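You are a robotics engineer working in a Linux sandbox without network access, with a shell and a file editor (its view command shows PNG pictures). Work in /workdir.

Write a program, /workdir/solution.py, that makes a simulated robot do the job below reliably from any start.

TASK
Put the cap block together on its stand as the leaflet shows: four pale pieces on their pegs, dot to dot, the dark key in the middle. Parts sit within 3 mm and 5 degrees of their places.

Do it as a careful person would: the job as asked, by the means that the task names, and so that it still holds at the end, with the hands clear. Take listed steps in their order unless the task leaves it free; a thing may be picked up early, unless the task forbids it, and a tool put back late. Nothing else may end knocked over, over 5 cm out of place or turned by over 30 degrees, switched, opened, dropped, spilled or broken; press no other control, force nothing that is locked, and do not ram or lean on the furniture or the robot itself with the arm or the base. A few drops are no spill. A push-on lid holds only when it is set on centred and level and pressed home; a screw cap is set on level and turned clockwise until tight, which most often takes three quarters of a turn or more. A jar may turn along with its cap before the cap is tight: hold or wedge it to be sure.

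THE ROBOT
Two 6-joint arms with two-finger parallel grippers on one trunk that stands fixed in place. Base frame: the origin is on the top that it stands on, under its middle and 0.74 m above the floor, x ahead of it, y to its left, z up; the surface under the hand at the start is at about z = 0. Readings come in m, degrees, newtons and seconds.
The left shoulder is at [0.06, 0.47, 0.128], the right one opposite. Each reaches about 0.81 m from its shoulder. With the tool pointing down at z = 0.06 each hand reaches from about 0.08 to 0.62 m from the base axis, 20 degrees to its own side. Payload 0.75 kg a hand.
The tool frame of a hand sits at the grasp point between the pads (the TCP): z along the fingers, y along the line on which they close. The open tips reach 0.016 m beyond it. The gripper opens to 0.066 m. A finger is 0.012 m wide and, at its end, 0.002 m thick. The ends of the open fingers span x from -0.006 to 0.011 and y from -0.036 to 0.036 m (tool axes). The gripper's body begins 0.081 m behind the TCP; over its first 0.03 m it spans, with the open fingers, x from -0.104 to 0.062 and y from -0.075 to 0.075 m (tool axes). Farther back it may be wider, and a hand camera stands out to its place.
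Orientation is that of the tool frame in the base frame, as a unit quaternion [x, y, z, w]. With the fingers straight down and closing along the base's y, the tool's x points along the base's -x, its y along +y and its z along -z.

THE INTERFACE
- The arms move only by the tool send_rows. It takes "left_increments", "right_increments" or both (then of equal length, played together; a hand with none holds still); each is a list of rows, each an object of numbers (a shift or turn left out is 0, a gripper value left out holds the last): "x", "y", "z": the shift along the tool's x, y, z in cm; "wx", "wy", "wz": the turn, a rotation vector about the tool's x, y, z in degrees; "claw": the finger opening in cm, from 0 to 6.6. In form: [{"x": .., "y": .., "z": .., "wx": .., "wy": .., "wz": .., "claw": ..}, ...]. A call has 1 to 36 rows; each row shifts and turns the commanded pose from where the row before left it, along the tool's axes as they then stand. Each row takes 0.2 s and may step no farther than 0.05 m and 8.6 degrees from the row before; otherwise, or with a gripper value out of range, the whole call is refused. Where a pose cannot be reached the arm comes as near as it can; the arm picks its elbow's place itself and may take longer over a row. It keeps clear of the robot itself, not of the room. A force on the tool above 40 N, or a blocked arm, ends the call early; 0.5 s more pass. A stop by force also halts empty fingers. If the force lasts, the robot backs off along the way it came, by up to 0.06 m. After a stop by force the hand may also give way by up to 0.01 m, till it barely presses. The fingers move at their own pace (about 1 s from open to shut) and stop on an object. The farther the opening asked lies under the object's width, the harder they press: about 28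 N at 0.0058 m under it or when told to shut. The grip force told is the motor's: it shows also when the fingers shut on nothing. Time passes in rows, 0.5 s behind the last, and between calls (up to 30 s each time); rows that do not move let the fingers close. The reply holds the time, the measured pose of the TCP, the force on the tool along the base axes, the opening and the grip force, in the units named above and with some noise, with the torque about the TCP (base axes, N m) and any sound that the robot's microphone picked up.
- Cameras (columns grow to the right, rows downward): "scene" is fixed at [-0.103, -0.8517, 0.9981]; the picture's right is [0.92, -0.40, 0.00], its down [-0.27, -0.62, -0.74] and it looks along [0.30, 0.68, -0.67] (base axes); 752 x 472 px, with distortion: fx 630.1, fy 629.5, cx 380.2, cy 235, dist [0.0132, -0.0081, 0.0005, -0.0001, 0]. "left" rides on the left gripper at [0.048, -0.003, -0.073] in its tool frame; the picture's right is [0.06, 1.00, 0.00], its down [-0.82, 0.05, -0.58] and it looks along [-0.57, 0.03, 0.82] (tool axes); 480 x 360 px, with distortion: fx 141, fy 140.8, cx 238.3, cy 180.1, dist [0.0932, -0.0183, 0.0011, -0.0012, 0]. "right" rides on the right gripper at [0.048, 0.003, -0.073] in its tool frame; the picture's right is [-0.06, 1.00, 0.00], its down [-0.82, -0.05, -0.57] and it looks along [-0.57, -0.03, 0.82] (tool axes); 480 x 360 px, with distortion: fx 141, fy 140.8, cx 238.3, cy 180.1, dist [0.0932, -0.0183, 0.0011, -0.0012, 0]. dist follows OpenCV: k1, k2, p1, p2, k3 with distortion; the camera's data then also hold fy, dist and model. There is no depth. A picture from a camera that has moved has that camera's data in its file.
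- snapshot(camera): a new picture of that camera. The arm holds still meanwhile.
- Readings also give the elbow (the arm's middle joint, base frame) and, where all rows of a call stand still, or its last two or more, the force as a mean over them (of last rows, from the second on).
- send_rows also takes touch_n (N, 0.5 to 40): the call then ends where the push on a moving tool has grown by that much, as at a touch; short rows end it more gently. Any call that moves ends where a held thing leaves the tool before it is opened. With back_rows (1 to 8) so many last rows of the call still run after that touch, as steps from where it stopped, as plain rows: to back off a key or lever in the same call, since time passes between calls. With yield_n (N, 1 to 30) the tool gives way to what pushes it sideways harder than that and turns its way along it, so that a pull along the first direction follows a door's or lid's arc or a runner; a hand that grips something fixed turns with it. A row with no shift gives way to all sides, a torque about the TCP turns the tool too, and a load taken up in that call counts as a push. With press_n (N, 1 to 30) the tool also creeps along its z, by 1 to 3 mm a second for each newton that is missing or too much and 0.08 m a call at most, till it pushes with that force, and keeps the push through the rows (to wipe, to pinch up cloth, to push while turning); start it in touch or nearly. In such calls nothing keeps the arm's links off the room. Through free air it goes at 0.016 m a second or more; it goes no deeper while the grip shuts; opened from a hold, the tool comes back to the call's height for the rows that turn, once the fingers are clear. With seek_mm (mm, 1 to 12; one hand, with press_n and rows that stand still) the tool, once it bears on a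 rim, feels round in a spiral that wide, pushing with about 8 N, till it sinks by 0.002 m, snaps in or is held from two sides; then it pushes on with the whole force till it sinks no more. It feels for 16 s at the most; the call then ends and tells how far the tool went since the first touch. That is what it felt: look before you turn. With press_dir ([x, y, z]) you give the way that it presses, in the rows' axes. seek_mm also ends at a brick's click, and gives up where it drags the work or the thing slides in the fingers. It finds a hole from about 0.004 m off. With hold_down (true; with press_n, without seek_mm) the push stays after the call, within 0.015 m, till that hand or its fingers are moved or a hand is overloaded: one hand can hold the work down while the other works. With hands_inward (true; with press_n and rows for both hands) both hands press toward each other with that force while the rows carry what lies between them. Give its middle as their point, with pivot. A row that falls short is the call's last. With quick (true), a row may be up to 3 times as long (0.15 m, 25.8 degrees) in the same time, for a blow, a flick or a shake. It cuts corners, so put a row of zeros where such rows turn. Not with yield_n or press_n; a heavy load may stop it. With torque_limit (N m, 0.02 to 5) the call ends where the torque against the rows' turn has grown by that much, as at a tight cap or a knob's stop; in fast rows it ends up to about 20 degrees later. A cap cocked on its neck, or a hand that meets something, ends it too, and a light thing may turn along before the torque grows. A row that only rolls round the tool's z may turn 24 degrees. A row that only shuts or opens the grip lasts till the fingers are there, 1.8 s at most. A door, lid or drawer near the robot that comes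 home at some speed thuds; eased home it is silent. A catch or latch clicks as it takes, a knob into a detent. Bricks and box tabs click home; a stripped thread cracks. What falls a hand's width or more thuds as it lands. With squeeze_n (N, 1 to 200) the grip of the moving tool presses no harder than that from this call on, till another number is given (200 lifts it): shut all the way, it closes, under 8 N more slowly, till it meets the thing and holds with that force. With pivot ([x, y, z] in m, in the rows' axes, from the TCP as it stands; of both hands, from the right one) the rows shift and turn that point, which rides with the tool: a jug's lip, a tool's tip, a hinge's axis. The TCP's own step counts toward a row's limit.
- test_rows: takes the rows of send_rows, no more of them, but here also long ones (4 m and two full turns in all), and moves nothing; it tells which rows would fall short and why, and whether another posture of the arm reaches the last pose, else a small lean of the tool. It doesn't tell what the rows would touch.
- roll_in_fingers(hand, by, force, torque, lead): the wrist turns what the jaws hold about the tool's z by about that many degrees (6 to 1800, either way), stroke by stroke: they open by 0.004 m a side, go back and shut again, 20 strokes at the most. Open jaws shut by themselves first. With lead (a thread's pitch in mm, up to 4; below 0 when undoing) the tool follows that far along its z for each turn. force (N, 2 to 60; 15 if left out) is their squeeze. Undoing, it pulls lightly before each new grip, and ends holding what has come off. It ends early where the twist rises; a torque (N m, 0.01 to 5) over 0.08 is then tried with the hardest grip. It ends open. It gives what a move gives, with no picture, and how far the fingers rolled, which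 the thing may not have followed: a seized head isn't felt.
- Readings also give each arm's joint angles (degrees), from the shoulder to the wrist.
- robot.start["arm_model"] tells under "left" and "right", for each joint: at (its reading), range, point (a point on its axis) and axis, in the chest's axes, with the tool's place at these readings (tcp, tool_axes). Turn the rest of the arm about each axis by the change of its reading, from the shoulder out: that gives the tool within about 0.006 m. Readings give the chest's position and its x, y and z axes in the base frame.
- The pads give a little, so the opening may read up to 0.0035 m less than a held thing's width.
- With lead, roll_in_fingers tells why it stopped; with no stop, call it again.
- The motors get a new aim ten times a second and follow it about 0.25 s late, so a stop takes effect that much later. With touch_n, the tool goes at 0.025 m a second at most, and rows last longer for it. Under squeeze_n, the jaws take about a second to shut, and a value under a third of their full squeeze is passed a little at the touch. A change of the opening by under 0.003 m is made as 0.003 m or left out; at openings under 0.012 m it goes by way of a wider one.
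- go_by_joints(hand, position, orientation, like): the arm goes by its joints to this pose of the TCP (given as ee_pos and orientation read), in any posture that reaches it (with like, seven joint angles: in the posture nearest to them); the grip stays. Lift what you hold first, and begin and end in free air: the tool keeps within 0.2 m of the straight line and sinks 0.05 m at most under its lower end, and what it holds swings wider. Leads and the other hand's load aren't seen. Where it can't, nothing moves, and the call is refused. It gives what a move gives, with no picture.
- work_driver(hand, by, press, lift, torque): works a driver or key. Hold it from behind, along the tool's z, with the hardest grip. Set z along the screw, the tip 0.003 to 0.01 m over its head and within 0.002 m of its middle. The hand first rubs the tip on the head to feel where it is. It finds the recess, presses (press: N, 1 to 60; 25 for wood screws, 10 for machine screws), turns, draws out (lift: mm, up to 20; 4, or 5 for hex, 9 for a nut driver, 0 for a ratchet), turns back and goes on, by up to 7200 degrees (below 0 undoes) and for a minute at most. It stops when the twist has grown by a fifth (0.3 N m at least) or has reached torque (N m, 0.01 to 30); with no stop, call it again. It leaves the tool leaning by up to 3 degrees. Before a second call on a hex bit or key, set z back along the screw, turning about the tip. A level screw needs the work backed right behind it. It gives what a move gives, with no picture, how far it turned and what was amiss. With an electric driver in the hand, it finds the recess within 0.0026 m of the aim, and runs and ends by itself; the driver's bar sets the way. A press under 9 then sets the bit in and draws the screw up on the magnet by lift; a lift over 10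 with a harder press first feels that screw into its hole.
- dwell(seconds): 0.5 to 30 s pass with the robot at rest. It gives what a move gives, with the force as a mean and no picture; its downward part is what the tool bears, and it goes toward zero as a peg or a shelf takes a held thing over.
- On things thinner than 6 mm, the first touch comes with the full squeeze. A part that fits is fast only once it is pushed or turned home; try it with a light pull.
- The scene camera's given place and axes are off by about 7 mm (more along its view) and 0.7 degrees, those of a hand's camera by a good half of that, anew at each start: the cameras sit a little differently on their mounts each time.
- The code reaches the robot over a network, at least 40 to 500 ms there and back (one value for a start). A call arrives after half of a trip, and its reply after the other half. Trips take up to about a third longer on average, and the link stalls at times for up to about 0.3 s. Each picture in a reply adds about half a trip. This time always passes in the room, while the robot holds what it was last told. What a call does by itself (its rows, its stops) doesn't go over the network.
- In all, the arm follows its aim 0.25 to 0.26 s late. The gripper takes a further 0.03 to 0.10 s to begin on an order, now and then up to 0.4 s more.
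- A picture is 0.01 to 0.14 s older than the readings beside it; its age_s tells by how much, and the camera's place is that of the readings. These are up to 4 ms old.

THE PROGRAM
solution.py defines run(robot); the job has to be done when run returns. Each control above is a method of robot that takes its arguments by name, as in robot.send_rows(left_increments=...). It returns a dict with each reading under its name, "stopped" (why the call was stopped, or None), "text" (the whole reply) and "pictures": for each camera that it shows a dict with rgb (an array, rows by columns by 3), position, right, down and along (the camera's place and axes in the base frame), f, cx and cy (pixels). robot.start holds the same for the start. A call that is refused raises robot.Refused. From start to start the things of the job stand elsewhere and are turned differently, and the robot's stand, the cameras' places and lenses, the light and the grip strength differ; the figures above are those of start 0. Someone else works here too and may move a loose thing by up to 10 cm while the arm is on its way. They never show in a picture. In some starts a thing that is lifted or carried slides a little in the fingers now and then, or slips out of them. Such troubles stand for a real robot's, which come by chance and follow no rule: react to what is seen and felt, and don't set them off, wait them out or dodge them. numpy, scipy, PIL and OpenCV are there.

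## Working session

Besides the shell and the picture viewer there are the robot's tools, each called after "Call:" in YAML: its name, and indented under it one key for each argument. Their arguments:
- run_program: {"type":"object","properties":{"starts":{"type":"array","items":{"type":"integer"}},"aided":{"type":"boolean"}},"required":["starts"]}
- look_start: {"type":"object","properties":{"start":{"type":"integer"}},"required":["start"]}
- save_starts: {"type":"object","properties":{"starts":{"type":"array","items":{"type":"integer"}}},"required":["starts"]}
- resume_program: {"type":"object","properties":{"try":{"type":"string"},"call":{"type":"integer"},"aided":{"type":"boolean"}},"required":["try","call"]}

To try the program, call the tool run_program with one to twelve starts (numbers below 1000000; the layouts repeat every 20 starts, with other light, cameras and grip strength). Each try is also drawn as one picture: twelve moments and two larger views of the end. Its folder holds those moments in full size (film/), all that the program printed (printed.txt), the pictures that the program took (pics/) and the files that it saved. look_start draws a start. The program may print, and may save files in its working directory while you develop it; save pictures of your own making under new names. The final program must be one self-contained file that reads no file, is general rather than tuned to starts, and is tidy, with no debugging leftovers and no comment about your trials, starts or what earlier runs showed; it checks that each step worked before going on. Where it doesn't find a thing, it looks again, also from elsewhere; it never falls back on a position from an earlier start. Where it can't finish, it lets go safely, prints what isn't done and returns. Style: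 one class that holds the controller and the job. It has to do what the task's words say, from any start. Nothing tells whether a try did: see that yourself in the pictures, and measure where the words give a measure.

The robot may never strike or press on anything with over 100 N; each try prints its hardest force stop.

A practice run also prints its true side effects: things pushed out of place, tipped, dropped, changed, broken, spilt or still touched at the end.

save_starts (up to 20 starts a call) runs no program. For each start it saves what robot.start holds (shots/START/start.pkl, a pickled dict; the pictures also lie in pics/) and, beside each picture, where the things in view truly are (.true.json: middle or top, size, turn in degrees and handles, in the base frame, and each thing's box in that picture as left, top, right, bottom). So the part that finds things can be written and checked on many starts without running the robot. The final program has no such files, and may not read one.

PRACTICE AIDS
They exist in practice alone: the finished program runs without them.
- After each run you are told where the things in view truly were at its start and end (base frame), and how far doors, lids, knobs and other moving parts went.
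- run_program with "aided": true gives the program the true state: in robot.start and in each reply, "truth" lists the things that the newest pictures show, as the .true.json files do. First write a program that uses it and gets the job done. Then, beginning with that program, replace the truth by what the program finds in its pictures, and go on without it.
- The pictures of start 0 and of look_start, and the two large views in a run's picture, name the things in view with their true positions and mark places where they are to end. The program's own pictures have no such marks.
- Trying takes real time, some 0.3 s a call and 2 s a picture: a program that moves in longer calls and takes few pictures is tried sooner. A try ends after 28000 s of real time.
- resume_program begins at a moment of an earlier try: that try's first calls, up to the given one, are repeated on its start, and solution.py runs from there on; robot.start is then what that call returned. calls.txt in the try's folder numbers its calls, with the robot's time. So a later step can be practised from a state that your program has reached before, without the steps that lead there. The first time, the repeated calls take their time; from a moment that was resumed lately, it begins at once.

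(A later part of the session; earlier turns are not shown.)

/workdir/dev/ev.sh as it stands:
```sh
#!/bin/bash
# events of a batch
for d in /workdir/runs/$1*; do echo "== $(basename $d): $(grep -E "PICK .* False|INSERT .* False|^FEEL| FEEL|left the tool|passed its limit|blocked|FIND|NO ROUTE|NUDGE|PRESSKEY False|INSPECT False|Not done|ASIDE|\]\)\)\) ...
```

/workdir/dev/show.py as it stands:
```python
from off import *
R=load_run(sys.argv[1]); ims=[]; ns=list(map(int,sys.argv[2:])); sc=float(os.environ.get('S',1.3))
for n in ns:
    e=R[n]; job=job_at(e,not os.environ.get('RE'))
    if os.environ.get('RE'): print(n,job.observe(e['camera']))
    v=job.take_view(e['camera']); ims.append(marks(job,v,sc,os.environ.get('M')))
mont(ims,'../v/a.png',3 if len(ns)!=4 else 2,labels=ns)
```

Call:
run_program:
  starts: [61,62,63,64,65,66,67,68,69,70,71,72]

```text
start 61: the program ran to its end; ended at 1039 s after 515 calls; force stops 0; side effects: none; picture: runs/013_start61/film.png
truly, at the start (base frame, m): brow piece middle [0.398, 0.182, 0.044], turned -51.0 degrees; nape piece middle [0.293, -0.318, 0.043], turned -18.0 degrees; side piece middle [0.426, -0.201, 0.043], turned 163.0 degrees; side piece middle [0.286, 0.403, 0.043], turned -150.0 degrees; block key middle [0.539, -0.002, 0.044], turned 10.0 degrees; cap block leaflet middle [0.692, 0.081, 0.133], turned -91.0 degrees
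truly, at the end (base frame, m): brow piece middle [0.277, 0.02, 0.094], turned -90.0 degrees; nape piece middle [0.392, 0.02, 0.093], turned -90.0 degrees; side piece middle [0.335, 0.072, 0.093], turned -90.0 degrees; side piece middle [0.335, -0.032, 0.093], turned -90.0 degrees; block key middle [0.243, 0.214, 0.022], turned -160.0 degrees
Not done: the block doesn't come together.
The cap block is together.
cpu 130

start 62: the program ran to its end; ended at 636 s after 255 calls; force stops 0; side effects: none; picture: runs/013_start62/film.png
truly, at the start (base frame, m): brow piece middle [0.065, 0.263, 0.044], turned -44.0 degrees; nape piece middle [0.032, -0.245, 0.043], turned -40.0 degrees; side piece middle [0.337, -0.229, 0.043], turned -129.0 degrees; side piece middle [0.249, 0.357, 0.043], turned 84.0 degrees; block key middle [0.253, 0.256, 0.044], turned 32.0 degrees; cap block leaflet middle [0.524, 0.09, 0.133], turned -94.0 degrees
truly, at the end (base frame, m): brow piece middle [0.127, 0.07, 0.094], turned -90.0 degrees; nape piece middle [0.243, 0.07, 0.093], turned -90.0 degrees; side piece middle [0.184, 0.122, 0.093], turned -90.0 degrees; side piece middle [0.184, 0.017, 0.093], turned -90.0 degrees; block key middle [0.186, 0.069, 0.094], turned -90.0 degrees
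The cap block is together.
cpu 115

start 63: the program ran to its end; ended at 549 s after 255 calls; force stops 0; side effects: none; picture: runs/013_start63/film.png
truly, at the start (base frame, m): brow piece middle [0.275, 0.205, 0.044], turned -105.0 degrees; nape piece middle [0.319, -0.18, 0.043], turned -20.0 degrees; side piece middle [0.458, -0.086, 0.043], turned -7.0 degrees; side piece middle [0.414, 0.277, 0.043], turned 176.0 degrees; block key middle [0.426, 0.114, 0.044], turned -99.0 degrees; cap block leaflet middle [0.672, 0.122, 0.133], turned -93.0 degrees
truly, at the end (base frame, m): brow piece middle [0.277, 0.02, 0.094], turned -90.0 degrees; nape piece middle [0.393, 0.02, 0.093], turned -90.0 degrees; side piece middle [0.335, 0.072, 0.093], turned -90.0 degrees; side piece middle [0.335, -0.032, 0.093], turned -90.0 degrees; block key middle [0.336, 0.021, 0.094], turned -90.0 degrees
The cap block is together.
cpu 94

start 64: the program ran to its end; ended at 500 s after 239 calls; force stops 0; side effects: none; picture: runs/013_start64/film.png
truly, at the start (base frame, m): brow piece middle [0.297, 0.176, 0.044], turned -94.0 degrees; nape piece middle [0.314, -0.259, 0.043], turned -25.0 degrees; side piece middle [0.202, -0.12, 0.043], turned 69.0 degrees; side piece middle [0.393, 0.345, 0.043], turned 56.0 degrees; block key middle [0.453, 0.228, 0.044], turned -88.0 degrees; cap block leaflet middle [0.515, -0.077, 0.133], turned -94.0 degrees
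truly, at the end (base frame, m): brow piece middle [0.227, 0.02, 0.094], turned -90.0 degrees; nape piece middle [0.343, 0.02, 0.093], turned -90.0 degrees; side piece middle [0.284, 0.073, 0.093], turned -90.0 degrees; side piece middle [0.285, -0.032, 0.093], turned -91.0 degrees; block key middle [0.284, 0.021, 0.094], turned -90.0 degrees
The cap block is together.
cpu 80

start 65: the program ran to its end; ended at 449 s after 226 calls; force stops 0; side effects: none; picture: runs/013_start65/film.png
truly, at the start (base frame, m): brow piece middle [0.228, 0.098, 0.044], turned -102.0 degrees; nape piece middle [0.29, -0.284, 0.043], turned -14.0 degrees; side piece middle [0.128, -0.163, 0.043], turned -130.0 degrees; side piece middle [0.431, -0.013, 0.043], turned -154.0 degrees; block key middle [0.367, 0.176, 0.044], turned 16.0 degrees; cap block leaflet middle [0.626, -0.204, 0.133], turned -90.0 degrees
truly, at the end (base frame, m): brow piece middle [0.227, -0.08, 0.094], turned -90.0 degrees; nape piece middle [0.342, -0.08, 0.093], turned -90.0 degrees; side piece middle [0.285, -0.027, 0.093], turned -90.0 degrees; side piece middle [0.285, -0.132, 0.093], turned -90.0 degrees; block key middle [0.285, -0.079, 0.094], turned -90.0 degrees
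The cap block is together.
cpu 69

start 66: the program ran to its end; ended at 2115 s after 941 calls; force stops 0; side effects: none; picture: runs/013_start66/film.png
truly, at the start (base frame, m): brow piece middle [0.132, 0.116, 0.044], turned -76.0 degrees; nape piece middle [0.14, -0.192, 0.043], turned -40.0 degrees; side piece middle [0.313, -0.252, 0.043], turned 32.0 degrees; side piece middle [0.31, 0.003, 0.043], turned -174.0 degrees; block key middle [0.285, 0.168, 0.044], turned -144.0 degrees; cap block leaflet middle [0.522, 0.058, 0.133], turned -96.0 degrees
truly, at the end (base frame, m): brow piece middle [0.128, -0.03, 0.094], turned -91.0 degrees; nape piece middle [0.243, -0.03, 0.093], turned -90.0 degrees; side piece middle [0.185, 0.022, 0.093], turned -90.0 degrees; side piece middle [0.31, 0.003, 0.043], turned -174.0 degrees; block key middle [0.197, 0.124, 0.044], turned -153.0 degrees
Not done: the block doesn't come together.
Not in the block: black side, key.
cpu 402

start 67: the program ran to its end; ended at 513 s after 225 calls; force stops 0; side effects: none; picture: runs/013_start67/film.png
truly, at the start (base frame, m): brow piece middle [0.207, 0.168, 0.044], turned -51.0 degrees; nape piece middle [0.264, -0.293, 0.043], turned -21.0 degrees; side piece middle [0.298, -0.095, 0.043], turned -59.0 degrees; side piece middle [0.313, 0.333, 0.043], turned -7.0 degrees; block key middle [0.421, 0.175, 0.044], turned 129.0 degrees; cap block leaflet middle [0.579, -0.008, 0.133], turned -88.0 degrees
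truly, at the end (base frame, m): brow piece middle [0.177, 0.02, 0.094], turned -89.0 degrees; nape piece middle [0.292, 0.02, 0.093], turned -90.0 degrees; side piece middle [0.234, 0.073, 0.093], turned -90.0 degrees; side piece middle [0.234, -0.033, 0.093], turned -90.0 degrees; block key middle [0.235, 0.019, 0.094], turned -90.0 degrees
The cap block is together.
cpu 90

start 68: the program ran to its end; ended at 422 s after 189 calls; force stops 0; side effects: none; picture: runs/013_start68/film.png
truly, at the start (base frame, m): brow piece middle [0.319, 0.146, 0.044], turned -34.0 degrees; nape piece middle [0.376, -0.356, 0.043], turned -49.0 degrees; side piece middle [0.272, -0.235, 0.043], turned 99.0 degrees; side piece middle [0.271, 0.282, 0.043], turned 120.0 degrees; block key middle [0.4, 0.038, 0.044], turned 164.0 degrees; cap block leaflet middle [0.633, -0.068, 0.133], turned -94.0 degrees
truly, at the end (base frame, m): brow piece middle [0.227, -0.08, 0.094], turned -90.0 degrees; nape piece middle [0.343, -0.08, 0.093], turned -90.0 degrees; side piece middle [0.284, -0.028, 0.093], turned -90.0 degrees; side piece middle [0.285, -0.133, 0.093], turned -90.0 degrees; block key middle [0.284, -0.079, 0.094], turned -89.0 degrees
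The cap block is together.
cpu 63

start 69: the program ran to its end; ended at 615 s after 276 calls; force stops 0; side effects: none; picture: runs/013_start69/film.png
truly, at the start (base frame, m): brow piece middle [0.187, 0.07, 0.044], turned -102.0 degrees; nape piece middle [0.4, -0.366, 0.043], turned 5.0 degrees; side piece middle [0.326, -0.157, 0.043], turned -104.0 degrees; side piece middle [0.443, 0.29, 0.043], turned -162.0 degrees; block key middle [0.342, 0.107, 0.044], turned -128.0 degrees; cap block leaflet middle [0.685, 0.011, 0.133], turned -93.0 degrees
truly, at the end (base frame, m): brow piece middle [0.277, -0.03, 0.094], turned -90.0 degrees; nape piece middle [0.393, -0.03, 0.093], turned -90.0 degrees; side piece middle [0.334, 0.022, 0.093], turned -90.0 degrees; side piece middle [0.335, -0.082, 0.093], turned -90.0 degrees; block key middle [0.336, -0.029, 0.094], turned -90.0 degrees
The cap block is together.
cpu 93

start 70: the program ran to its end; ended at 555 s after 262 calls; force stops 0; side effects: none; picture: runs/013_start70/film.png
truly, at the start (base frame, m): brow piece middle [0.294, 0.256, 0.044], turned -85.0 degrees; nape piece middle [0.23, -0.296, 0.043], turned 8.0 degrees; side piece middle [0.238, -0.101, 0.043], turned 89.0 degrees; side piece middle [0.452, 0.313, 0.043], turned -112.0 degrees; block key middle [0.411, 0.082, 0.044], turned 83.0 degrees; cap block leaflet middle [0.627, -0.035, 0.133], turned -88.0 degrees
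truly, at the end (base frame, m): brow piece middle [0.227, 0.02, 0.094], turned -90.0 degrees; nape piece middle [0.342, 0.02, 0.093], turned -90.0 degrees; side piece middle [0.285, 0.072, 0.093], turned -90.0 degrees; side piece middle [0.284, -0.033, 0.093], turned -90.0 degrees; block key middle [0.285, 0.02, 0.094], turned -90.0 degrees
The cap block is together.
cpu 113

start 71: the program ran to its end; ended at 488 s after 229 calls; force stops 0; side effects: none; picture: runs/013_start71/film.png
truly, at the start (base frame, m): brow piece middle [0.197, 0.163, 0.044], turned -33.0 degrees; nape piece middle [0.198, -0.328, 0.043], turned 5.0 degrees; side piece middle [0.463, -0.006, 0.043], turned -175.0 degrees; side piece middle [0.418, 0.289, 0.043], turned 173.0 degrees; block key middle [0.144, -0.037, 0.044], turned 135.0 degrees; cap block leaflet middle [0.627, 0.071, 0.133], turned -89.0 degrees
truly, at the end (base frame, m): brow piece middle [0.227, -0.03, 0.094], turned -90.0 degrees; nape piece middle [0.343, -0.03, 0.093], turned -90.0 degrees; side piece middle [0.285, 0.022, 0.093], turned -90.0 degrees; side piece middle [0.284, -0.082, 0.093], turned -90.0 degrees; block key middle [0.286, -0.03, 0.094], turned -90.0 degrees
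The cap block is together.
cpu 92

start 72: the program ran to its end; ended at 438 s after 195 calls; force stops 0; side effects: none; picture: runs/013_start72/film.png
truly, at the start (base frame, m): brow piece middle [0.229, 0.214, 0.044], turned -43.0 degrees; nape piece middle [0.328, -0.289, 0.043], turned -54.0 degrees; side piece middle [0.274, -0.17, 0.043], turned -82.0 degrees; side piece middle [0.372, 0.13, 0.043], turned 151.0 degrees; block key middle [0.367, -0.074, 0.044], turned -22.0 degrees; cap block leaflet middle [0.559, -0.111, 0.133], turned -88.0 degrees
truly, at the end (base frame, m): brow piece middle [0.177, 0.02, 0.094], turned -90.0 degrees; nape piece middle [0.292, 0.02, 0.093], turned -91.0 degrees; side piece middle [0.235, 0.073, 0.093], turned -90.0 degrees; side piece middle [0.235, -0.032, 0.093], turned -90.0 degrees; block key middle [0.236, 0.019, 0.094], turned -90.0 degrees
The cap block is together.
cpu 80
```

```bash
cd /workdir; dev/ev.sh 013 | cut -c1-900; grep -n "PLAN key" runs/013_start61/dbg.txt | head; awk '/PLAN key/{p=1} p' runs/013_start61/dbg.txt | cut -c1-230 | head -120
```

```text
== 013_start61:  FIND stand; FIND green; INSERT nape False; via-green; LEFT THE TOOL; FIND green; via-green; LEFT THE TOOL; PICK green False; FIND green; via-black; via-key; LEFT THE TOOL; FIND key; PRESSKEY False; FIND key; PRESSKEY False; FIND key; PRESSKEY False; FIND key; PRESSKEY False; FIND key; PRESSKEY False; FIND key; PRESSKEY False; FIND key; PRESSKEY False; FIND key; PRESSKEY False; FIND key; PRESSKEY False; FIND key; PRESSKEY False; FIND key; PRESSKEY False; FIND key; PRESSKEY False; FIND key; PRESSKEY False; FIND key; PRESSKEY False; FIND key; PRESSKEY False; FIND key; PRESSKEY False; FIND key; PRESSKEY False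; FIND key; PRESSKEY False; FIND key; Not done: the block doesn't come together.;
== 013_start62:  FIND black; via-green; PICK green False; FIND green; via-green;
== 013_start63:  FIND stand; FIND black; aside-key; via-green; via-black;
== 013_start64:  FIND stand; FIND black; via-green; PICK key False;
== 013_start65:  feel-nape; aside-black; NUDGE black; FIND black; via-black; via-key;
== 013_start66:  aside-black*3; LEFT THE TOOL; PICK green False; FIND green; aside-black; INSERT green False; LEFT THE TOOL; FIND green; aside-black; NUDGE green; FIND green; aside-black; NUDGE green; FIND green; aside-black; NUDGE green; FIND green; aside-black; feel-green; NUDGE black; aside-key; NUDGE black; aside-key; NUDGE black; aside-key; NUDGE black; aside-key; NUDGE black; aside-key; NUDGE black; aside-key; NUDGE black; aside-key; NUDGE black; aside-key; NUDGE black; aside-key; NUDGE black; aside-key; NUDGE black; aside-key; NUDGE black; aside-key; NUDGE black; aside-key; NUDGE black; aside-key; NUDGE black; aside-key; NUDGE black; aside-key; NUDGE black; aside-key; NUDGE black; aside-key; NUDGE black; aside-key; NUDGE black; aside-key; NUDGE black; aside-key; NUDGE black; aside-key; NO ROUTE; FIND black; NUDGE black; aside-key; NUDGE black; aside-key; NUDGE black; aside-key; NU
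== 013_start67:  FIND black; via-green;
== 013_start68:  feel-brow; feel-green; via-black;
== 013_start69:  PICK nape False; FIND nape; via-green; LEFT THE TOOL; FIND green; via-green; INSERT green False; via-black;
== 013_start70:  FIND brow; via-green; feel-green; via-black; PICK key False;
== 013_start71:  FIND green; PICK brow False; via-green; via-black;
== 013_start72:  via-green; feel-black;
417:PLAN key  [540.12   2.7   43.44] ('left', 'toolz', array([-0.72,  0.  , -0.69]), 'toolx', array([-0.69,  0.  ,  0.72]), 'at', array([ 0.,  0., 80.]), (array([0.3, 0.2, 0. ]), array([0., 0., 0.])))
PLAN key  [540.12   2.7   43.44] ('left', 'toolz', array([-0.72,  0.  , -0.69]), 'toolx', array([-0.69,  0.  ,  0.72]), 'at', array([ 0.,  0., 80.]), (array([0.3, 0.2, 0. ]), array([0., 0., 0.])))
  route 27 top 0.304 cpu 0.3
  #256 t500 drive r   at [ 277.37 -469.73  307.21] miss [-2.63  0.27  7.21] [-0.22 -0.67  0.25] F[ 3. -0.  3.]  
  route 28 top 0.303 cpu 0.3
  #257 t506 drive l   at [533.63  50.57 115.97] miss [  1.7    0.92 -10.24] [0.93 0.62 0.1 ] F[-5.  3. -0.]  
  refit key True 61 80
  keyev 165.0 100
 #258 see left {'st': '6/16', 'bl': '34/35', 'ke': '61/80'} ['bl', 'ke']  
  #259 t508 drive l   at [533.64  37.58 111.93] miss [-0.32 -0.19 -2.67] [ 0.03  0.32 -0.1 ] F[-6.  4.  0.]  
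  refit key True 68 81
  keyev 173.7 100
 #260 see left {'st': '12/12', 'bl': '24/26', 'ke': '68/81'} ['bl', 'ke']  
  #261 t510 drive l   at [537.17  21.75  97.39] miss [ 0.31  0.55 -0.96] [ 0.04 -0.28 -0.16] F[-3.  3.  0.]  
  refit key True 77 94
  keyev 173.4 100
 #262 see left {'st': '9/9', 'bl': '9/10', 'ke': '76/93'} ['ke']  
  #263 t513 drive l   at [540.65   2.82  78.67] miss [ 0.37  0.57 -1.1 ] [-0.1  -0.04 -0.04] F[-6.  4.  2.]  
  keyev 200.9 100
 #264 see left {'ke': '109/122'} ['ke']  
  #265 fingers left 0 0.0482 32.8
 #266 see left {'ke': '114/119'} ['ke']  grip [ 1.01 -0.37 79.04] [-0.65  0.96  0.11] w0.0482 
  #267 t517 drive l   at [541.36   2.35  96.49] miss [ -0.24  -0.35 -12.3 ] [ 0.53  0.81 -0.18] F[ 1. -0. -4.]  
 #268 see left {'ke': '109/116'} ['ke']  grip [ 1.03 -0.36 79.09] [-0.68  0.88  0.04] w0.0482 
PICK key True
  route 16 top 0.194 cpu 0.8
  STOP stopped in row 18 (left hand): the held thing left the tool; the commanded pose is now the measured one
  #270 t523 drive l   at [329.72 171.65 123.84] miss [ 29.13 -27.99  14.75] [ 3.51 -9.35 18.46] F[ 4. -2. -0.] STOPPED 
  #271 fingers left 0.066 0.0658 0.0
  #272 t528 drive l   at [364.13 181.74 179.72] miss [-0.22 -0.45  7.73] [-0.33 -0.95  0.17] F[-5.  2. -2.]  
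FIND key
  route 8 top 0.247 cpu 0.1
  #273 t532 drive l   at [354.29 154.21 249.01] miss [-0.5   1.33  2.01] [-0.16  0.05  0.08] F[ 1. -1. -2.]  
 #274 see left {'st': '21/55', 'br': '17/19', 'na': '6/6', 'gr': '40/40', 'bl': '4/4'} ['br', 'gr'] ('DOUBT', {'key'}) 
  route 4 top 0.251 cpu 0.0
  #275 t537 drive l   at [387.9   91.92 249.26] miss [-0.42  1.53  0.39] [-0.23 -0.1   0.17] F[-4.  5. -4.]  
  refit black side stand 24 31
  found key [335.91  24.14  93.15] [ 0.42 -0.27  0.19] up [0.   0.01 1.  ] stand free
 #276 see left {'st': '33/70', 'br': '25/27', 'na': '19/19', 'gr': '78/78', 'bl': '24/31'} ['bl', 'br', 'gr', 'ke', 'na']  
  route 5 top 0.273 cpu 0.1
  #277 t540 drive l   at [335.61  24.36 272.83] miss [ 0.33 -0.8   0.16] [ 0.06 -0.14 -0.2 ] F[-4.  6. -4.]  
  refit black side stand 42 54
 #278 see left {'st': '0/31', 'br': '26/27', 'na': '22/22', 'gr': '53/53', 'bl': '42/54', 'ke': '51/55'} ['bl', 'br', 'gr', 'ke', 'na']  
  route 9 top 0.265 cpu 0.1
  #279 t544 drive l   at [242.5    7.4  206.43] miss [-0.3   0.65 -2.87] [0.24 0.44 0.01] F[ 2. -6. -0.]  
  refit nape stand 12 15
 #280 see left {'st': '46/53', 'br': '18/18', 'na': '12/15', 'gr': '54/54', 'bl': '44/46', 'ke': '62/67'} ['bl', 'br', 'gr', 'ke', 'na', 'st']  
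  route 6 top 0.202 cpu 0.1
  #281 t548 drive l   at [330.47  22.5  186.68] miss [-1.6  -0.82  1.58] [-0.14 -0.24 -0.01] F[-4.  6. -3.]  
 #282 see left {'st': '0/1', 'br': '9/12', 'na': '31/31', 'gr': '46/46', 'bl': '46/46', 'ke': '76/77'} ['bl', 'gr', 'ke', 'na']  
  #283 fingers left 0 0.0 24.6
  #284 t552 drive l   at [336.91  25.98 161.  ] miss [ 0.69  1.33 -4.64] [0.59 0.27 0.2 ] F[ 4. -8.  2.]  
  #285 t554 drive l T at [337.03  24.65 148.55] miss [ 0.8  -0.   -0.09] [-0.1   0.06  0.23] F[ 4. -6.  1.]  
  #286 t556 drive l   at [329.74  23.76 187.08] miss [ 0.98 -0.92 -0.61] [ 0.02 -0.01 -0.14] F[ 1. -0. -3.]  
  #287 fingers left 0.066 0.0661 0.1
PRESSKEY False
FIND key
  route 13 top 0.249 cpu 0.1
  #288 t564 drive l   at [332.94  29.05 252.66] miss [-0.51  0.56  3.44] [-0.2  -0.34 -0.  ] F[ 1. -2. -1.]  
  refit nape stand 18 22
  found key [335.98  24.18  92.7 ] [ 0.36 -0.08  0.31] up [0.   0.01 1.  ] stand free
 #289 see left {'st': '14/33', 'br': '27/28', 'na': '18/22', 'gr': '57/57', 'bl': '41/43'} ['bl', 'br', 'gr', 'ke', 'na']  
  route 1 top 0.272 cpu 0.0
  #290 t567 drive l   at [334.65  25.24 273.26] miss [-0.7   0.04  1.04] [-0.61 -0.06  0.05] F[-4.  6. -5.]  
  refit black side stand 45 54
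 #291 see left {'st': '5/30', 'br': '26/27', 'na': '21/22', 'gr': '53/53', 'bl': '45/54', 'ke': '56/56'} ['bl', 'br', 'gr', 'ke', 'na']  
  route 9 top 0.265 cpu 0.1
  #292 t572 drive l   at [243.13   6.78 205.62] miss [ 0.14  0.15 -3.09] [0.69 0.08 0.31] F[ 1. -6.  1.]  
  refit nape stand 12 15
 #293 see left {'st': '36/52', 'br': '17/17', 'na': '12/15', 'gr': '56/56', 'bl': '44/46', 'ke': '62/66'} ['bl', 'br', 'gr', 'ke', 'na', 'st']  
  route 6 top 0.201 cpu 0.1
  #294 t576 drive l   at [331.95  23.01 186.87] miss [-0.28 -0.36  2.03] [-0.19 -0.18  0.14] F[-3.  5. -2.]  
 #295 see left {'st': '0/5', 'br': '9/12', 'na': '30/30', 'gr': '45/45', 'bl': '45/45', 'ke': '76/76'} ['bl', 'gr', 'ke', 'na']  
  #296 fingers left 0 0.0 24.8
  #297 t579 drive l   at [336.82  24.71 162.66] miss [ 0.63  0.06 -2.98] [ 0.37  0.29 -0.  ] F[ 3. -8.  2.]  
  #298 t581 drive l T at [337.83  24.89 147.32] miss [ 1.62  0.24 -1.32] [ 0.37 -0.04  0.1 ] F[ 4. -8.  2.]  
  #299 t583 drive l   at [330.64  23.72 186.14] miss [ 1.15 -0.9  -0.3 ] [ 0.25  0.1  -0.14] F[ 0. -1. -3.]  
  #300 fingers left 0.066 0.0661 0.1
PRESSKEY False
FIND key
  route 13 top 0.249 cpu 0.1
  #301 t592 drive l   at [332.07  28.73 251.  ] miss [-1.41  0.25  1.78] [-0.31 -0.24  0.05] F[ 0. -3.  0.]  
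  refit nape stand 17 22
  found key [335.98  24.2   92.73] [ 0.34 -0.08  0.34] up [0.   0.01 1.  ] stand free
 #302 see left {'st': '3/33', 'br': '27/28', 'na': '18/22', 'gr': '59/59', 'bl': '41/43'} ['bl', 'br', 'gr', 'ke', 'na']  
  route 2 top 0.272 cpu 0.0
  #303 t594 drive l   at [335.45  25.47 274.21] miss [0.1  0.26 1.96] [-0.18 -0.03  0.04] F[-3.  6. -3.]  
  refit black side stand 44 54
 #304 see left {'st': '6/30', 'br': '25/27', 'na': '21/22', 'gr': '52/52', 'bl': '44/54', 'ke': '51/56'} ['bl', 'br', 'gr', 'ke', 'na']  
  route 9 top 0.266 cpu 0.1
  #305 t598 drive l   at [244.35   7.33 206.53] miss [ 1.37  0.69 -2.21] [ 0.36  0.07 -0.09] F[ 1. -8.  2.]  
 #306 see left {'st': '46/51', 'br': '17/17', 'na': '11/14', 'gr': '56/56', 'bl': '43/45', 'ke': '66/66'} ['bl', 'br', 'gr', 'ke', 'st']  
  route 6 top 0.202 cpu 0.1
  #307 t602 drive l   at [331.25  23.02 186.4 ] miss [-0.96 -0.32  1.65] [-0.21 -0.03  0.09] F[-4.  6. -2.]  
 #308 see left {'st': '0/2', 'br': '10/12', 'na': '31/31', 'gr': '46/46', 'bl': '46/46', 'ke': '76/77'} ['bl', 'gr', 'ke', 'na']  
  #309 fingers left 0 0.0 26.0
  #310 t606 drive l   at [336.09  24.55 162.16] miss [-0.09 -0.1  -3.49] [ 0.51  0.18 -0.04] F[ 4. -8.  2.]  
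  #311 t608 drive l T at [335.69  25.12 147.79] miss [-0.51  0.46 -0.87] [-0.08 -0.03  0.25] F[ 3. -7.  1.]  
  #312 t610 drive l   at [326.8   25.18 186.72] miss [-0.55  0.04 -0.19] [-0.45 -0.23  0.07] F[-0. -0. -2.]  
  #313 fingers left 0.066 0.0661 0.1
PRESSKEY False
FIND key
  route 13 top 0.249 cpu 0.2
  #314 t619 drive l   at [334.25  28.42 251.79] miss [ 0.77 -0.06  2.58] [-0.18 -0.33 -0.17] F[ 2. -4.  3.]  
  found key [335.99  24.19  92.8 ] [ 0.34 -0.09  0.35] up [0.   0.01 1.  ] stand free
 #315 see left {'st': '1/30', 'br': '28/28', 'na': '19/22', 'gr': '57/57', 'bl': '41/43'} ['bl', 'br', 'gr', 'ke', 'na']  
  route 2 top 0.272 cpu 0.0
  #316 t621 drive l   at [334.92  25.51 271.93] miss [-0.44  0.31 -0.4 ] [-0.15  0.07 -0.05] F[-3.  6. -5.]  
  refit black side stand 44 54
 #317 see left {'st': '14/32', 'br': '26/27', 'na': '22/22', 'gr': '53/53', 'bl': '45/54', 'ke': '56/57'} ['bl', 'br', 'gr', 'ke', 'na']  
  route 9 top 0.264 cpu 0.1
  #318 t626 drive l   at [243.25   6.06 208.54] miss [ 0.28 -0.61 -0.28] [0.3  0.27 0.42] F[ 1. -8.  2.]  
 #319 see left {'st': '45/52', 'br': '17/17', 'na': '11/14', 'gr': '56/56', 'bl': '43/46', 'ke': '60/66'} ['bl', 'br', 'gr', 'ke', 'st']  
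  route 6 top 0.203 cpu 0.1
  #320 t630 drive l   at [331.71  22.96 186.15] miss [-0.44 -0.47  1.21] [-0.25 -0.13  0.05] F[-2.  5. -1.]  
 #321 see left {'st': '0/4', 'br': '8/12', 'na': '30/30', 'gr': '45/45', 'bl': '45/45', 'ke': '76/77'} ['bl', 'gr', 'ke', 'na']  
  #322 fingers left 0 0.0 24.8
  #323 t633 drive l   at [336.13  24.43 161.7 ] miss [-0.03 -0.23 -3.96] [0.77 0.18 0.06] F[ 4. -8.  2.]  
  #324 t635 drive l T at [336.14  24.9  149.73] miss [-0.04  0.24  1.07] [ 0.1  -0.15 -0.12] F[ 3. -7.  1.]  
  #325 t637 drive l   at [327.98  24.64 188.17] miss [ 0.26 -0.21 -0.66] [-0.32 -0.14 -0.16] F[-0. -0. -2.]  
  #326 fingers left 0.066 0.0661 0.0
```

```bash
cd /workdir; awk '/PLAN black/{p=1} p' runs/013_start66/dbg.txt | cut -c1-230 | head -70
```

```text
PLAN black side ASIDE [307.62  -2.66  42.91] None
PLAN brow  [130.14 111.73  43.48] ('left', 'toolz', array([-0.12,  0.  , -0.99]), 'toolx', array([-0.99,  0.  ,  0.12]), 'at', array([-55.,   0.,  47.]), False)
  route 28 top 0.300 cpu 0.3
  #28 t114 drive r   at [ 277.89 -472.21  301.47] miss [-2.11 -2.21  1.47] [-0.57 -0.79 -0.38] F[ 1.  0. -3.]  
  route 24 top 0.298 cpu 0.2
  #29 t120 drive l   at [144.01 115.1  127.83] miss [ 1.52  0.44 -2.92] [0.08 0.25 0.24] F[-0.  0.  1.]  
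  refit key True 53 59
  keyev 22.4 -56
 #30 see left {'st': '32/52', 'br': '94/94', 'bl': '16/18', 'ke': '46/60'} ['bl', 'br', 'ke', 'st']  
  #31 t124 drive l   at [140.4  114.21 110.78] miss [0.41 0.15 0.95] [-0.04  0.03  0.04] F[ 0. -0.  2.]  
  keyev 34.4 -56
 #32 see left {'st': '27/50', 'br': '105/105', 'bl': '18/19', 'ke': '57/65'} ['bl', 'br', 'ke', 'st']  
  #33 t127 drive l   at [136.76 112.    79.61] miss [ 0.24 -1.2  -0.94] [ 0.11 -0.01  0.12] F[ 1. -0.  2.]  
  refit key True 59 77
  keyev 50.7 -56
 #34 see left {'st': '16/49', 'br': '132/133', 'bl': '23/24', 'ke': '59/77'} ['bl', 'br', 'ke']  
  #35 t130 drive l   at [132.47 112.62  46.99] miss [-0.16  0.33 -0.12] [0.11 0.04 0.21] F[-0. -0.  2.]  
  refit black side True 24 28
  keyev 52.3 -56
 #36 see left {'st': '16/53', 'br': '183/184', 'bl': '23/28', 'ke': '51/55'} ['bl', 'br', 'ke']  
  #37 fingers left 0 0.0486 21.8
  keyev 44.4 -56
 #38 see left {'st': '26/54', 'br': '183/185', 'bl': '15/16', 'ke': '51/54'} ['bl', 'br', 'ke']  grip [-55.43  -0.01  46.76] [-0.01  0.11 -0.14] w0.0486 
  #39 t137 drive l   at [131.55 112.18  75.34] miss [-0.97  0.34 -1.63] [ 0.36  0.18 -0.45] F[ 0. -0. -4.]  
  refit key True 45 53
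  keyev 73.9 -56
 #40 see left {'st': '12/54', 'br': '178/179', 'bl': '7/9', 'ke': '45/53'} ['br', 'ke']  grip [-55.43  -0.01  46.77] [-0.01  0.11 -0.13] w0.0486 
PICK brow True
  route 8 top 0.165 cpu 0.6
  #41 t142 drive l   at [126.77 -34.31 137.07] miss [-0.01  0.17  0.35] [ 0.07 -0.21 -0.08] F[-1.  6. -2.]  brow blk [ 0.16  0.24 40.34] [ 0.08 -0.21 -0.08]
  refit nape False 2 54
  refit black side True 21 27
  found nape [  90.89 -141.77   42.81] [ 0.    0.   52.43] up [-0.  0.  1.] None 
 #42 see left {'st': '54/69', 'br': '146/150', 'na': '2/53', 'bl': '21/27'} ['bl', 'br', 'na', 'st']  grip [-55.31  -0.14  46.97] [-0.19  0.07 -0.11] w0.0486 brow blk [-0.84  0.1  40.38] [ 0.15 -0.11 -0.25]
  #43 t148 drive l   at [127.04 -34.91 127.11] miss [0.29 0.5  0.17] [ 0.23 -0.02  0.25] F[ 0. -0.  1.]  brow blk [ 0.3   0.68 30.17] [ 0.23 -0.02  0.25]
  refit black side True 25 31
 #44 see left {'st': '65/72', 'br': '144/149', 'na': '124/127', 'bl': '25/31'} ['bl', 'br', 'na', 'st']  grip [-55.3   -0.1   47.12] [-0.1   0.08 -0.09] w0.0486 brow blk [ 0.25  0.46 30.15] [0.2  0.04 0.06]
  #45 t150 drive l   at [126.2  -35.21 117.91] miss [-0.52  0.23 -0.17] [-0.02  0.17  0.22] F[ 0. -0. -1.]  brow blk [-0.66  0.2  20.83] [-0.02  0.17  0.22]
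 #46 see left {'st': '64/73', 'br': '144/148', 'na': '136/138', 'bl': '41/47'} ['bl', 'br', 'na', 'st']  grip [-55.27  -0.09  47.21] [-0.01  0.09 -0.11] w0.0486 brow blk [-0.57 -0.11 20.76] [-0.09  0.2   0.09]
  #47 t153 drive l T at [126.88 -34.94 101.76] miss [ 0.17  0.55 -1.41] [-0.02 -0.07 -0.25] F[-0. -2.  1.]  brow blk [0.23 0.54 4.58] [-0.02 -0.07 -0.25]
  #48 t155 drive l T at [126.89 -34.84  97.36] miss [0.18 0.64 1.18] [ 0.1  -0.07 -0.15] F[ 1. -0.  7.]  brow blk [0.23 0.73 0.18] [ 0.1  -0.07 -0.15]
 #49 see left {'st': '72/81', 'br': '147/150', 'na': '119/121', 'bl': '51/53'} ['bl', 'br', 'na', 'st']  grip [-55.24  -0.1   47.28] [ 0.02  0.11 -0.12] w0.0486 brow blk [0.3  0.25 0.18] [-0.07 -0.03 -0.22]
INSERT brow True
  #50 t157 drive l T at [127.03 -35.05  97.13] miss [ 0.04  0.21 -0.3 ] [-0.   -0.08  0.12] F[ 0. -3.  5.]  brow blk [ 0.41  0.45 -0.12] [-0.07 -0.12 -0.11]
  #51 fingers left 0.066 0.0657 0.1
  #52 t163 drive l   at [137.3  -36.37 180.26] miss [ 0.11 -1.64  0.69] [-0.25 -0.01 -0.32] F[-1.  7. -2.]  
  refit black side True 43 51
 #53 see left {'st': '89/95', 'br': '92/93', 'na': '88/89', 'bl': '43/51'} ['bl', 'br', 'na', 'st']  
LETGO brow blk [0.36 0.33 0.14] [-0.02 -0.08 -0.12] misfit 0.57
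PLAN black side ASIDE [307.54  -3.6   42.95] None
PLAN nape  [  90.81 -142.07   42.78] ('right', 'toolz', array([ 0.,  0., -1.]), 'toolx', array([ 1., -0.,  0.]), 'at', array([53.,  0., 47.]), False)
  route 32 top 0.301 cpu 0.3
  #54 t175 drive l   at [276.66 469.33 302.44] miss [-3.34 -0.67  2.44] [ 0.2  -0.64 -0.08] F[3. 1. 2.]  
  route 25 top 0.296 cpu 0.3
  #56 t186 drive r   at [  87.5  -146.22  125.08] miss [-0.41 -0.37 -4.52] [-0.93  0.28 -0.07] F[-0.  1.  2.]  
 #57 see right {'st': '17/23', 'br': '10/10', 'na': '101/107', 'gr': '32/32'} ['gr', 'na', 'st']  
  #58 t188 drive r   at [  88.18 -144.78  109.21] miss [0.23 0.99 0.28] [-0.13  0.08 -0.13] F[0. 1. 2.]  
 #59 see right {'st': '12/14', 'br': '14/14', 'na': '112/116', 'gr': '28/28'} ['gr', 'na']  
  #60 t192 drive r   at [  87.96 -145.46   79.03] miss [ 0.02  0.27 -0.98] [-0.13  0.13 -0.02] F[0. 0. 3.]  
 #61 see right {'st': '23/23', 'br': '6/6', 'na': '138/148'} ['na', 'st']  
  #62 t195 drive r   at [  88.26 -145.79   47.97] miss [ 0.35 -0.1   1.01] [ 0.03 -0.15 -0.01] F[-0.  1.  2.]  
 #63 see right {'st': '14/24', 'na': '182/204'} ['na', 'st']  
  #64 fingers right 0 0.0486 22.2
 #65 see right {'st': '14/24', 'na': '185/206'} ['na', 'st']  grip [53.18  0.13 47.15] [-0.47  0.22 -0.04] w0.0486 
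  #66 t200 drive r T at [  75.31 -145.19   51.84] miss [-0.69  0.3  -1.37] [ 0.29 -0.23  0.02] F[ 0.  0. -5.]  
  #67 t202 drive r   at [  76.26 -145.97   76.  ] miss [ 0.26 -0.47 -1.2 ] [ 0.22 -0.18 -0.05] F[ 0.  0. -4.]  
 #68 see right {'st': '17/26', 'na': '203/206'} ['na', 'st']  grip [53.14  0.13 47.16] [-0.46  0.22 -0.07] w0.0486 
PICK nape True
  route 16 top 0.157 cpu 0.7
  #69 t209 drive r   at [234.25 -36.77 134.59] miss [-0.96 -1.08 -2.52] [-0.42  0.06 -0.36] F[-2. -5. -2.]  nape blk [-1.01 -1.47 37.48] [-0.42  0.06 -0.36]
```

```bash
cd /workdir; grep -E "^PLAN|NUDGE|FIND|PICK|INSERT|LETGO|STOP" runs/013_start66/dbg.txt | cut -c1-200 | head -70;  awk '/NUDGE black/{p=1} p' runs/013_start66/dbg.txt | cut -c1-230 | head -20; cd dev; export OMP_NUM_THREADS=1; python3 show.py 013_start61 274 276 278 280 282 289
```

```text
PLAN black side ASIDE [307.62  -2.66  42.91] None
PLAN brow  [130.14 111.73  43.48] ('left', 'toolz', array([-0.12,  0.  , -0.99]), 'toolx', array([-0.99,  0.  ,  0.12]), 'at', array([-55.,   0.,  47.]), False)
PICK brow True
INSERT brow True
LETGO brow blk [0.36 0.33 0.14] [-0.02 -0.08 -0.12] misfit 0.57
PLAN black side ASIDE [307.54  -3.6   42.95] None
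PLAN nape  [  90.81 -142.07   42.78] ('right', 'toolz', array([ 0.,  0., -1.]), 'toolx', array([ 1., -0.,  0.]), 'at', array([53.,  0., 47.]), False)
PICK nape True
INSERT nape True
LETGO nape blk [0.15 0.5  0.04] [-0.08 -0.17 -0.17] misfit 0.72
PLAN black side ASIDE [307.37  -3.57  42.95] None
PLAN green side  [ 309.22 -257.56   43.  ] ('right', 'toolz', array([ 0.,  0., -1.]), 'toolx', array([ 1., -0.,  0.]), 'at', array([ 0., 51., 50.]), False)
  STOP stopped in row 6 (right hand): the held thing left the tool; the commanded pose is now the measured one
  #94 t260 drive r   at [ 309.71 -256.8    81.66] miss [1.05 0.34 1.1 ] [ 0.39 -0.11 -0.16] F[-1. -1.  7.] STOPPED 
PICK green side False
FIND green side
PLAN black side ASIDE [307.26  -3.55  42.94] None
PLAN green side  [ 302.92 -260.65   42.96] ('right', 'toolz', array([ 0.,  0., -1.]), 'toolx', array([-1.,  0.,  0.]), 'at', array([ 0., 51., 50.]), False)
PICK green side True
INSERT green side False
  STOP stopped in row 4 (right hand): the held thing left the tool; the commanded pose is now the measured one
  #128 t350 drive r   at [197.1   22.66 162.81] miss [  87.82 -102.47   53.31] [  -4.04   16.15 -174.63] F[2. 5. 1.] STOPPED green side blk [19.26 26.75 35.31] [10.58  2.66  4.8 ]
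FIND green side
PLAN black side ASIDE [307.59  -3.68  42.94] None
PLAN green side  [128.5  163.15  19.76] None
NUDGE green side [128.5  163.15  19.76] [-0.06 -0.9  -0.43]
PLANPUSH green side ('left', array([106.76,  82.01,  26.  ]), array([119.7 , 130.31,  26.  ]))
FIND green side
PLAN black side ASIDE [307.05  -2.97  42.94] None
PLAN green side  [146.12 181.54  19.62] None
NUDGE green side [146.12 181.54  19.62] [-0.05 -0.9  -0.43]
PLANPUSH green side ('left', array([146.12, 109.54,  26.  ]), array([146.12, 159.54,  26.  ]))
FIND green side
PLAN black side ASIDE [306.47  -2.8   42.95] None
PLAN green side  [138.52 226.92  19.78] None
NUDGE green side [138.52 226.92  19.78] [-0.06 -0.9  -0.43]
FIND green side
PLAN black side ASIDE [305.58  -2.54  42.95] None
PLAN green side  [135.43 171.64  42.96] ('left', 'toolz', array([ 0.,  0., -1.]), 'toolx', array([ 1., -0.,  0.]), 'at', array([ 0., 51., 50.]), False)
PICK green side True
  STOP stopped in row 3 (left hand): it sank and bears again, or is held from two sides; the commanded pose is now th
INSERT green side True
LETGO green side blk [ 0.6   0.4  -0.04] [ 0.09 -0.01  0.05] misfit 0.79
PLAN black side  [305.63  -2.61  42.96] None
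NUDGE black side [305.63  -2.61  42.96] [-0.  0.  1.]
PLANPUSH black side None
PLAN key ASIDE [280.92 163.18  43.79] ('left', 'toolz', array([ 0.,  0., -1.]), 'toolx', array([-1.,  0.,  0.]), 'at', array([ 0.,  0., 80.]), (array([0.18, 0.12, 0.  ]), array([ 0.,  0., 90.])))
PICK key True
LETGO key blk [ -1.63 154.47 -49.94] [ 0.03 -0.02 90.6 ] misfit 211.5
PLAN black side  [305.66  -3.02  42.97] None
NUDGE black side [305.66  -3.02  42.97] [-0.  0.  1.]
PLANPUSH black side None
PLAN key ASIDE [179.4  119.25  43.69] ('left', 'toolz', array([ 0.,  0., -1.]), 'toolx', array([ 1., -0.,  0.]), 'at', array([ 0.,  0., 80.]), (array([0.14, 0.12, 0.  ]), array([ 0.,  0., 90.])))
PICK key True
LETGO key blk [-40.37 155.07 -49.91] [ 0.03 -0.02 90.02] misfit 215.92
PLAN black side  [305.69  -3.44  42.96] None
NUDGE black side [305.69  -3.44  42.96] [-0.  0.  1.]
PLANPUSH black side None
PLAN key ASIDE [140.74 119.54  43.69] ('right', 'toolz', array([ 0.24,  0.  , -0.97]), 'toolx', array([-0.97,  0.  , -0.24]), 'at', array([ 0.,  0., 80.]), (array([ 0.22, -0.2 ,  0.  ]), array([ 0.,  
PICK key True
LETGO key blk [  39.83 -163.44  -50.16] [ 0.04 -0.01 45.38] misfit 198.31
PLAN black side  [305.86  -3.    42.96] None
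NUDGE black side [305.86  -3.    42.96] [-0.  0.  1.]
PLANPUSH black side None
PLAN key ASIDE [ 220.56 -198.82   43.66] ('right', 'toolz', array([ 0.,  0., -1.]), 'toolx', array([-1.,  0.,  0.]), 'at', array([ 0.,  0., 80.]), (array([ 0.22, -0.2 ,  0.  ]), array([ 0.,  0., 45.])
PICK key True
LETGO key blk [  38.29 -164.36  -50.27] [ 0.05 -0.01 45.33] misfit 198.98
PLAN black side  [306.03  -2.9   42.97] None
NUDGE black side [306.03  -2.9   42.97] [0. 0. 1.]
PLANPUSH black side None
NUDGE black side [305.63  -2.61  42.96] [-0.  0.  1.]
PLANPUSH black side None
PLAN key ASIDE [280.92 163.18  43.79] ('left', 'toolz', array([ 0.,  0., -1.]), 'toolx', array([-1.,  0.,  0.]), 'at', array([ 0.,  0., 80.]), (array([0.18, 0.12, 0.  ]), array([ 0.,  0., 90.])))
  route 14 top 0.195 cpu 0.1
  #217 t631 drive l   at [281.84 163.6  133.88] miss [1.18 0.09 2.43] [-0.05 -0.35 -0.28] F[ 2. -4. -0.]  
  keyev 129.6 -55
 #218 see left {'st': '20/27', 'gr': '17/18', 'bl': '43/44', 'ke': '63/71'} ['bl', 'gr', 'ke', 'st']  
  #219 t634 drive l   at [280.56 162.97 120.11] miss [-0.1  -0.54  1.49] [-0.32  0.03  0.33] F[-0. -0.  2.]  
  keyev 160.4 -55
 #220 see left {'st': '14/22', 'gr': '7/8', 'bl': '42/47', 'ke': '73/77'} ['bl', 'ke', 'st']  
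  #221 t636 drive l   at [281.08 163.45 101.31] miss [ 0.41 -0.07  0.66] [ 0.11 -0.39  0.02] F[-0. -0.  1.]  
  keyev 202.7 -55
 #222 see left {'st': '5/7', 'bl': '38/42', 'ke': '86/88'} ['bl', 'ke']  
  #223 t639 drive l   at [280.05 162.78  79.46] miss [-0.63 -0.75 -0.66] [-0.04  0.16 -0.08] F[-0. -1.  1.]  
  keyev 286.5 -55
 #224 see left {'bl': '37/41', 'ke': '94/104'} ['bl', 'ke']  
  #225 fingers left 0 0.0486 21.8
 #226 see left {'bl': '28/32', 'ke': '96/104'} ['bl', 'ke']  grip [-0.42 -0.33 79.1 ] [-0.07 -0.08 -0.51] w0.0486 
  #227 t645 drive l   at [279.34 163.92 106.82] miss [-0.62  0.51 -2.34] [ 0.32  0.25 -0.  ] F[ 0. -2. -5.]  
  refit black side True 20 25
```

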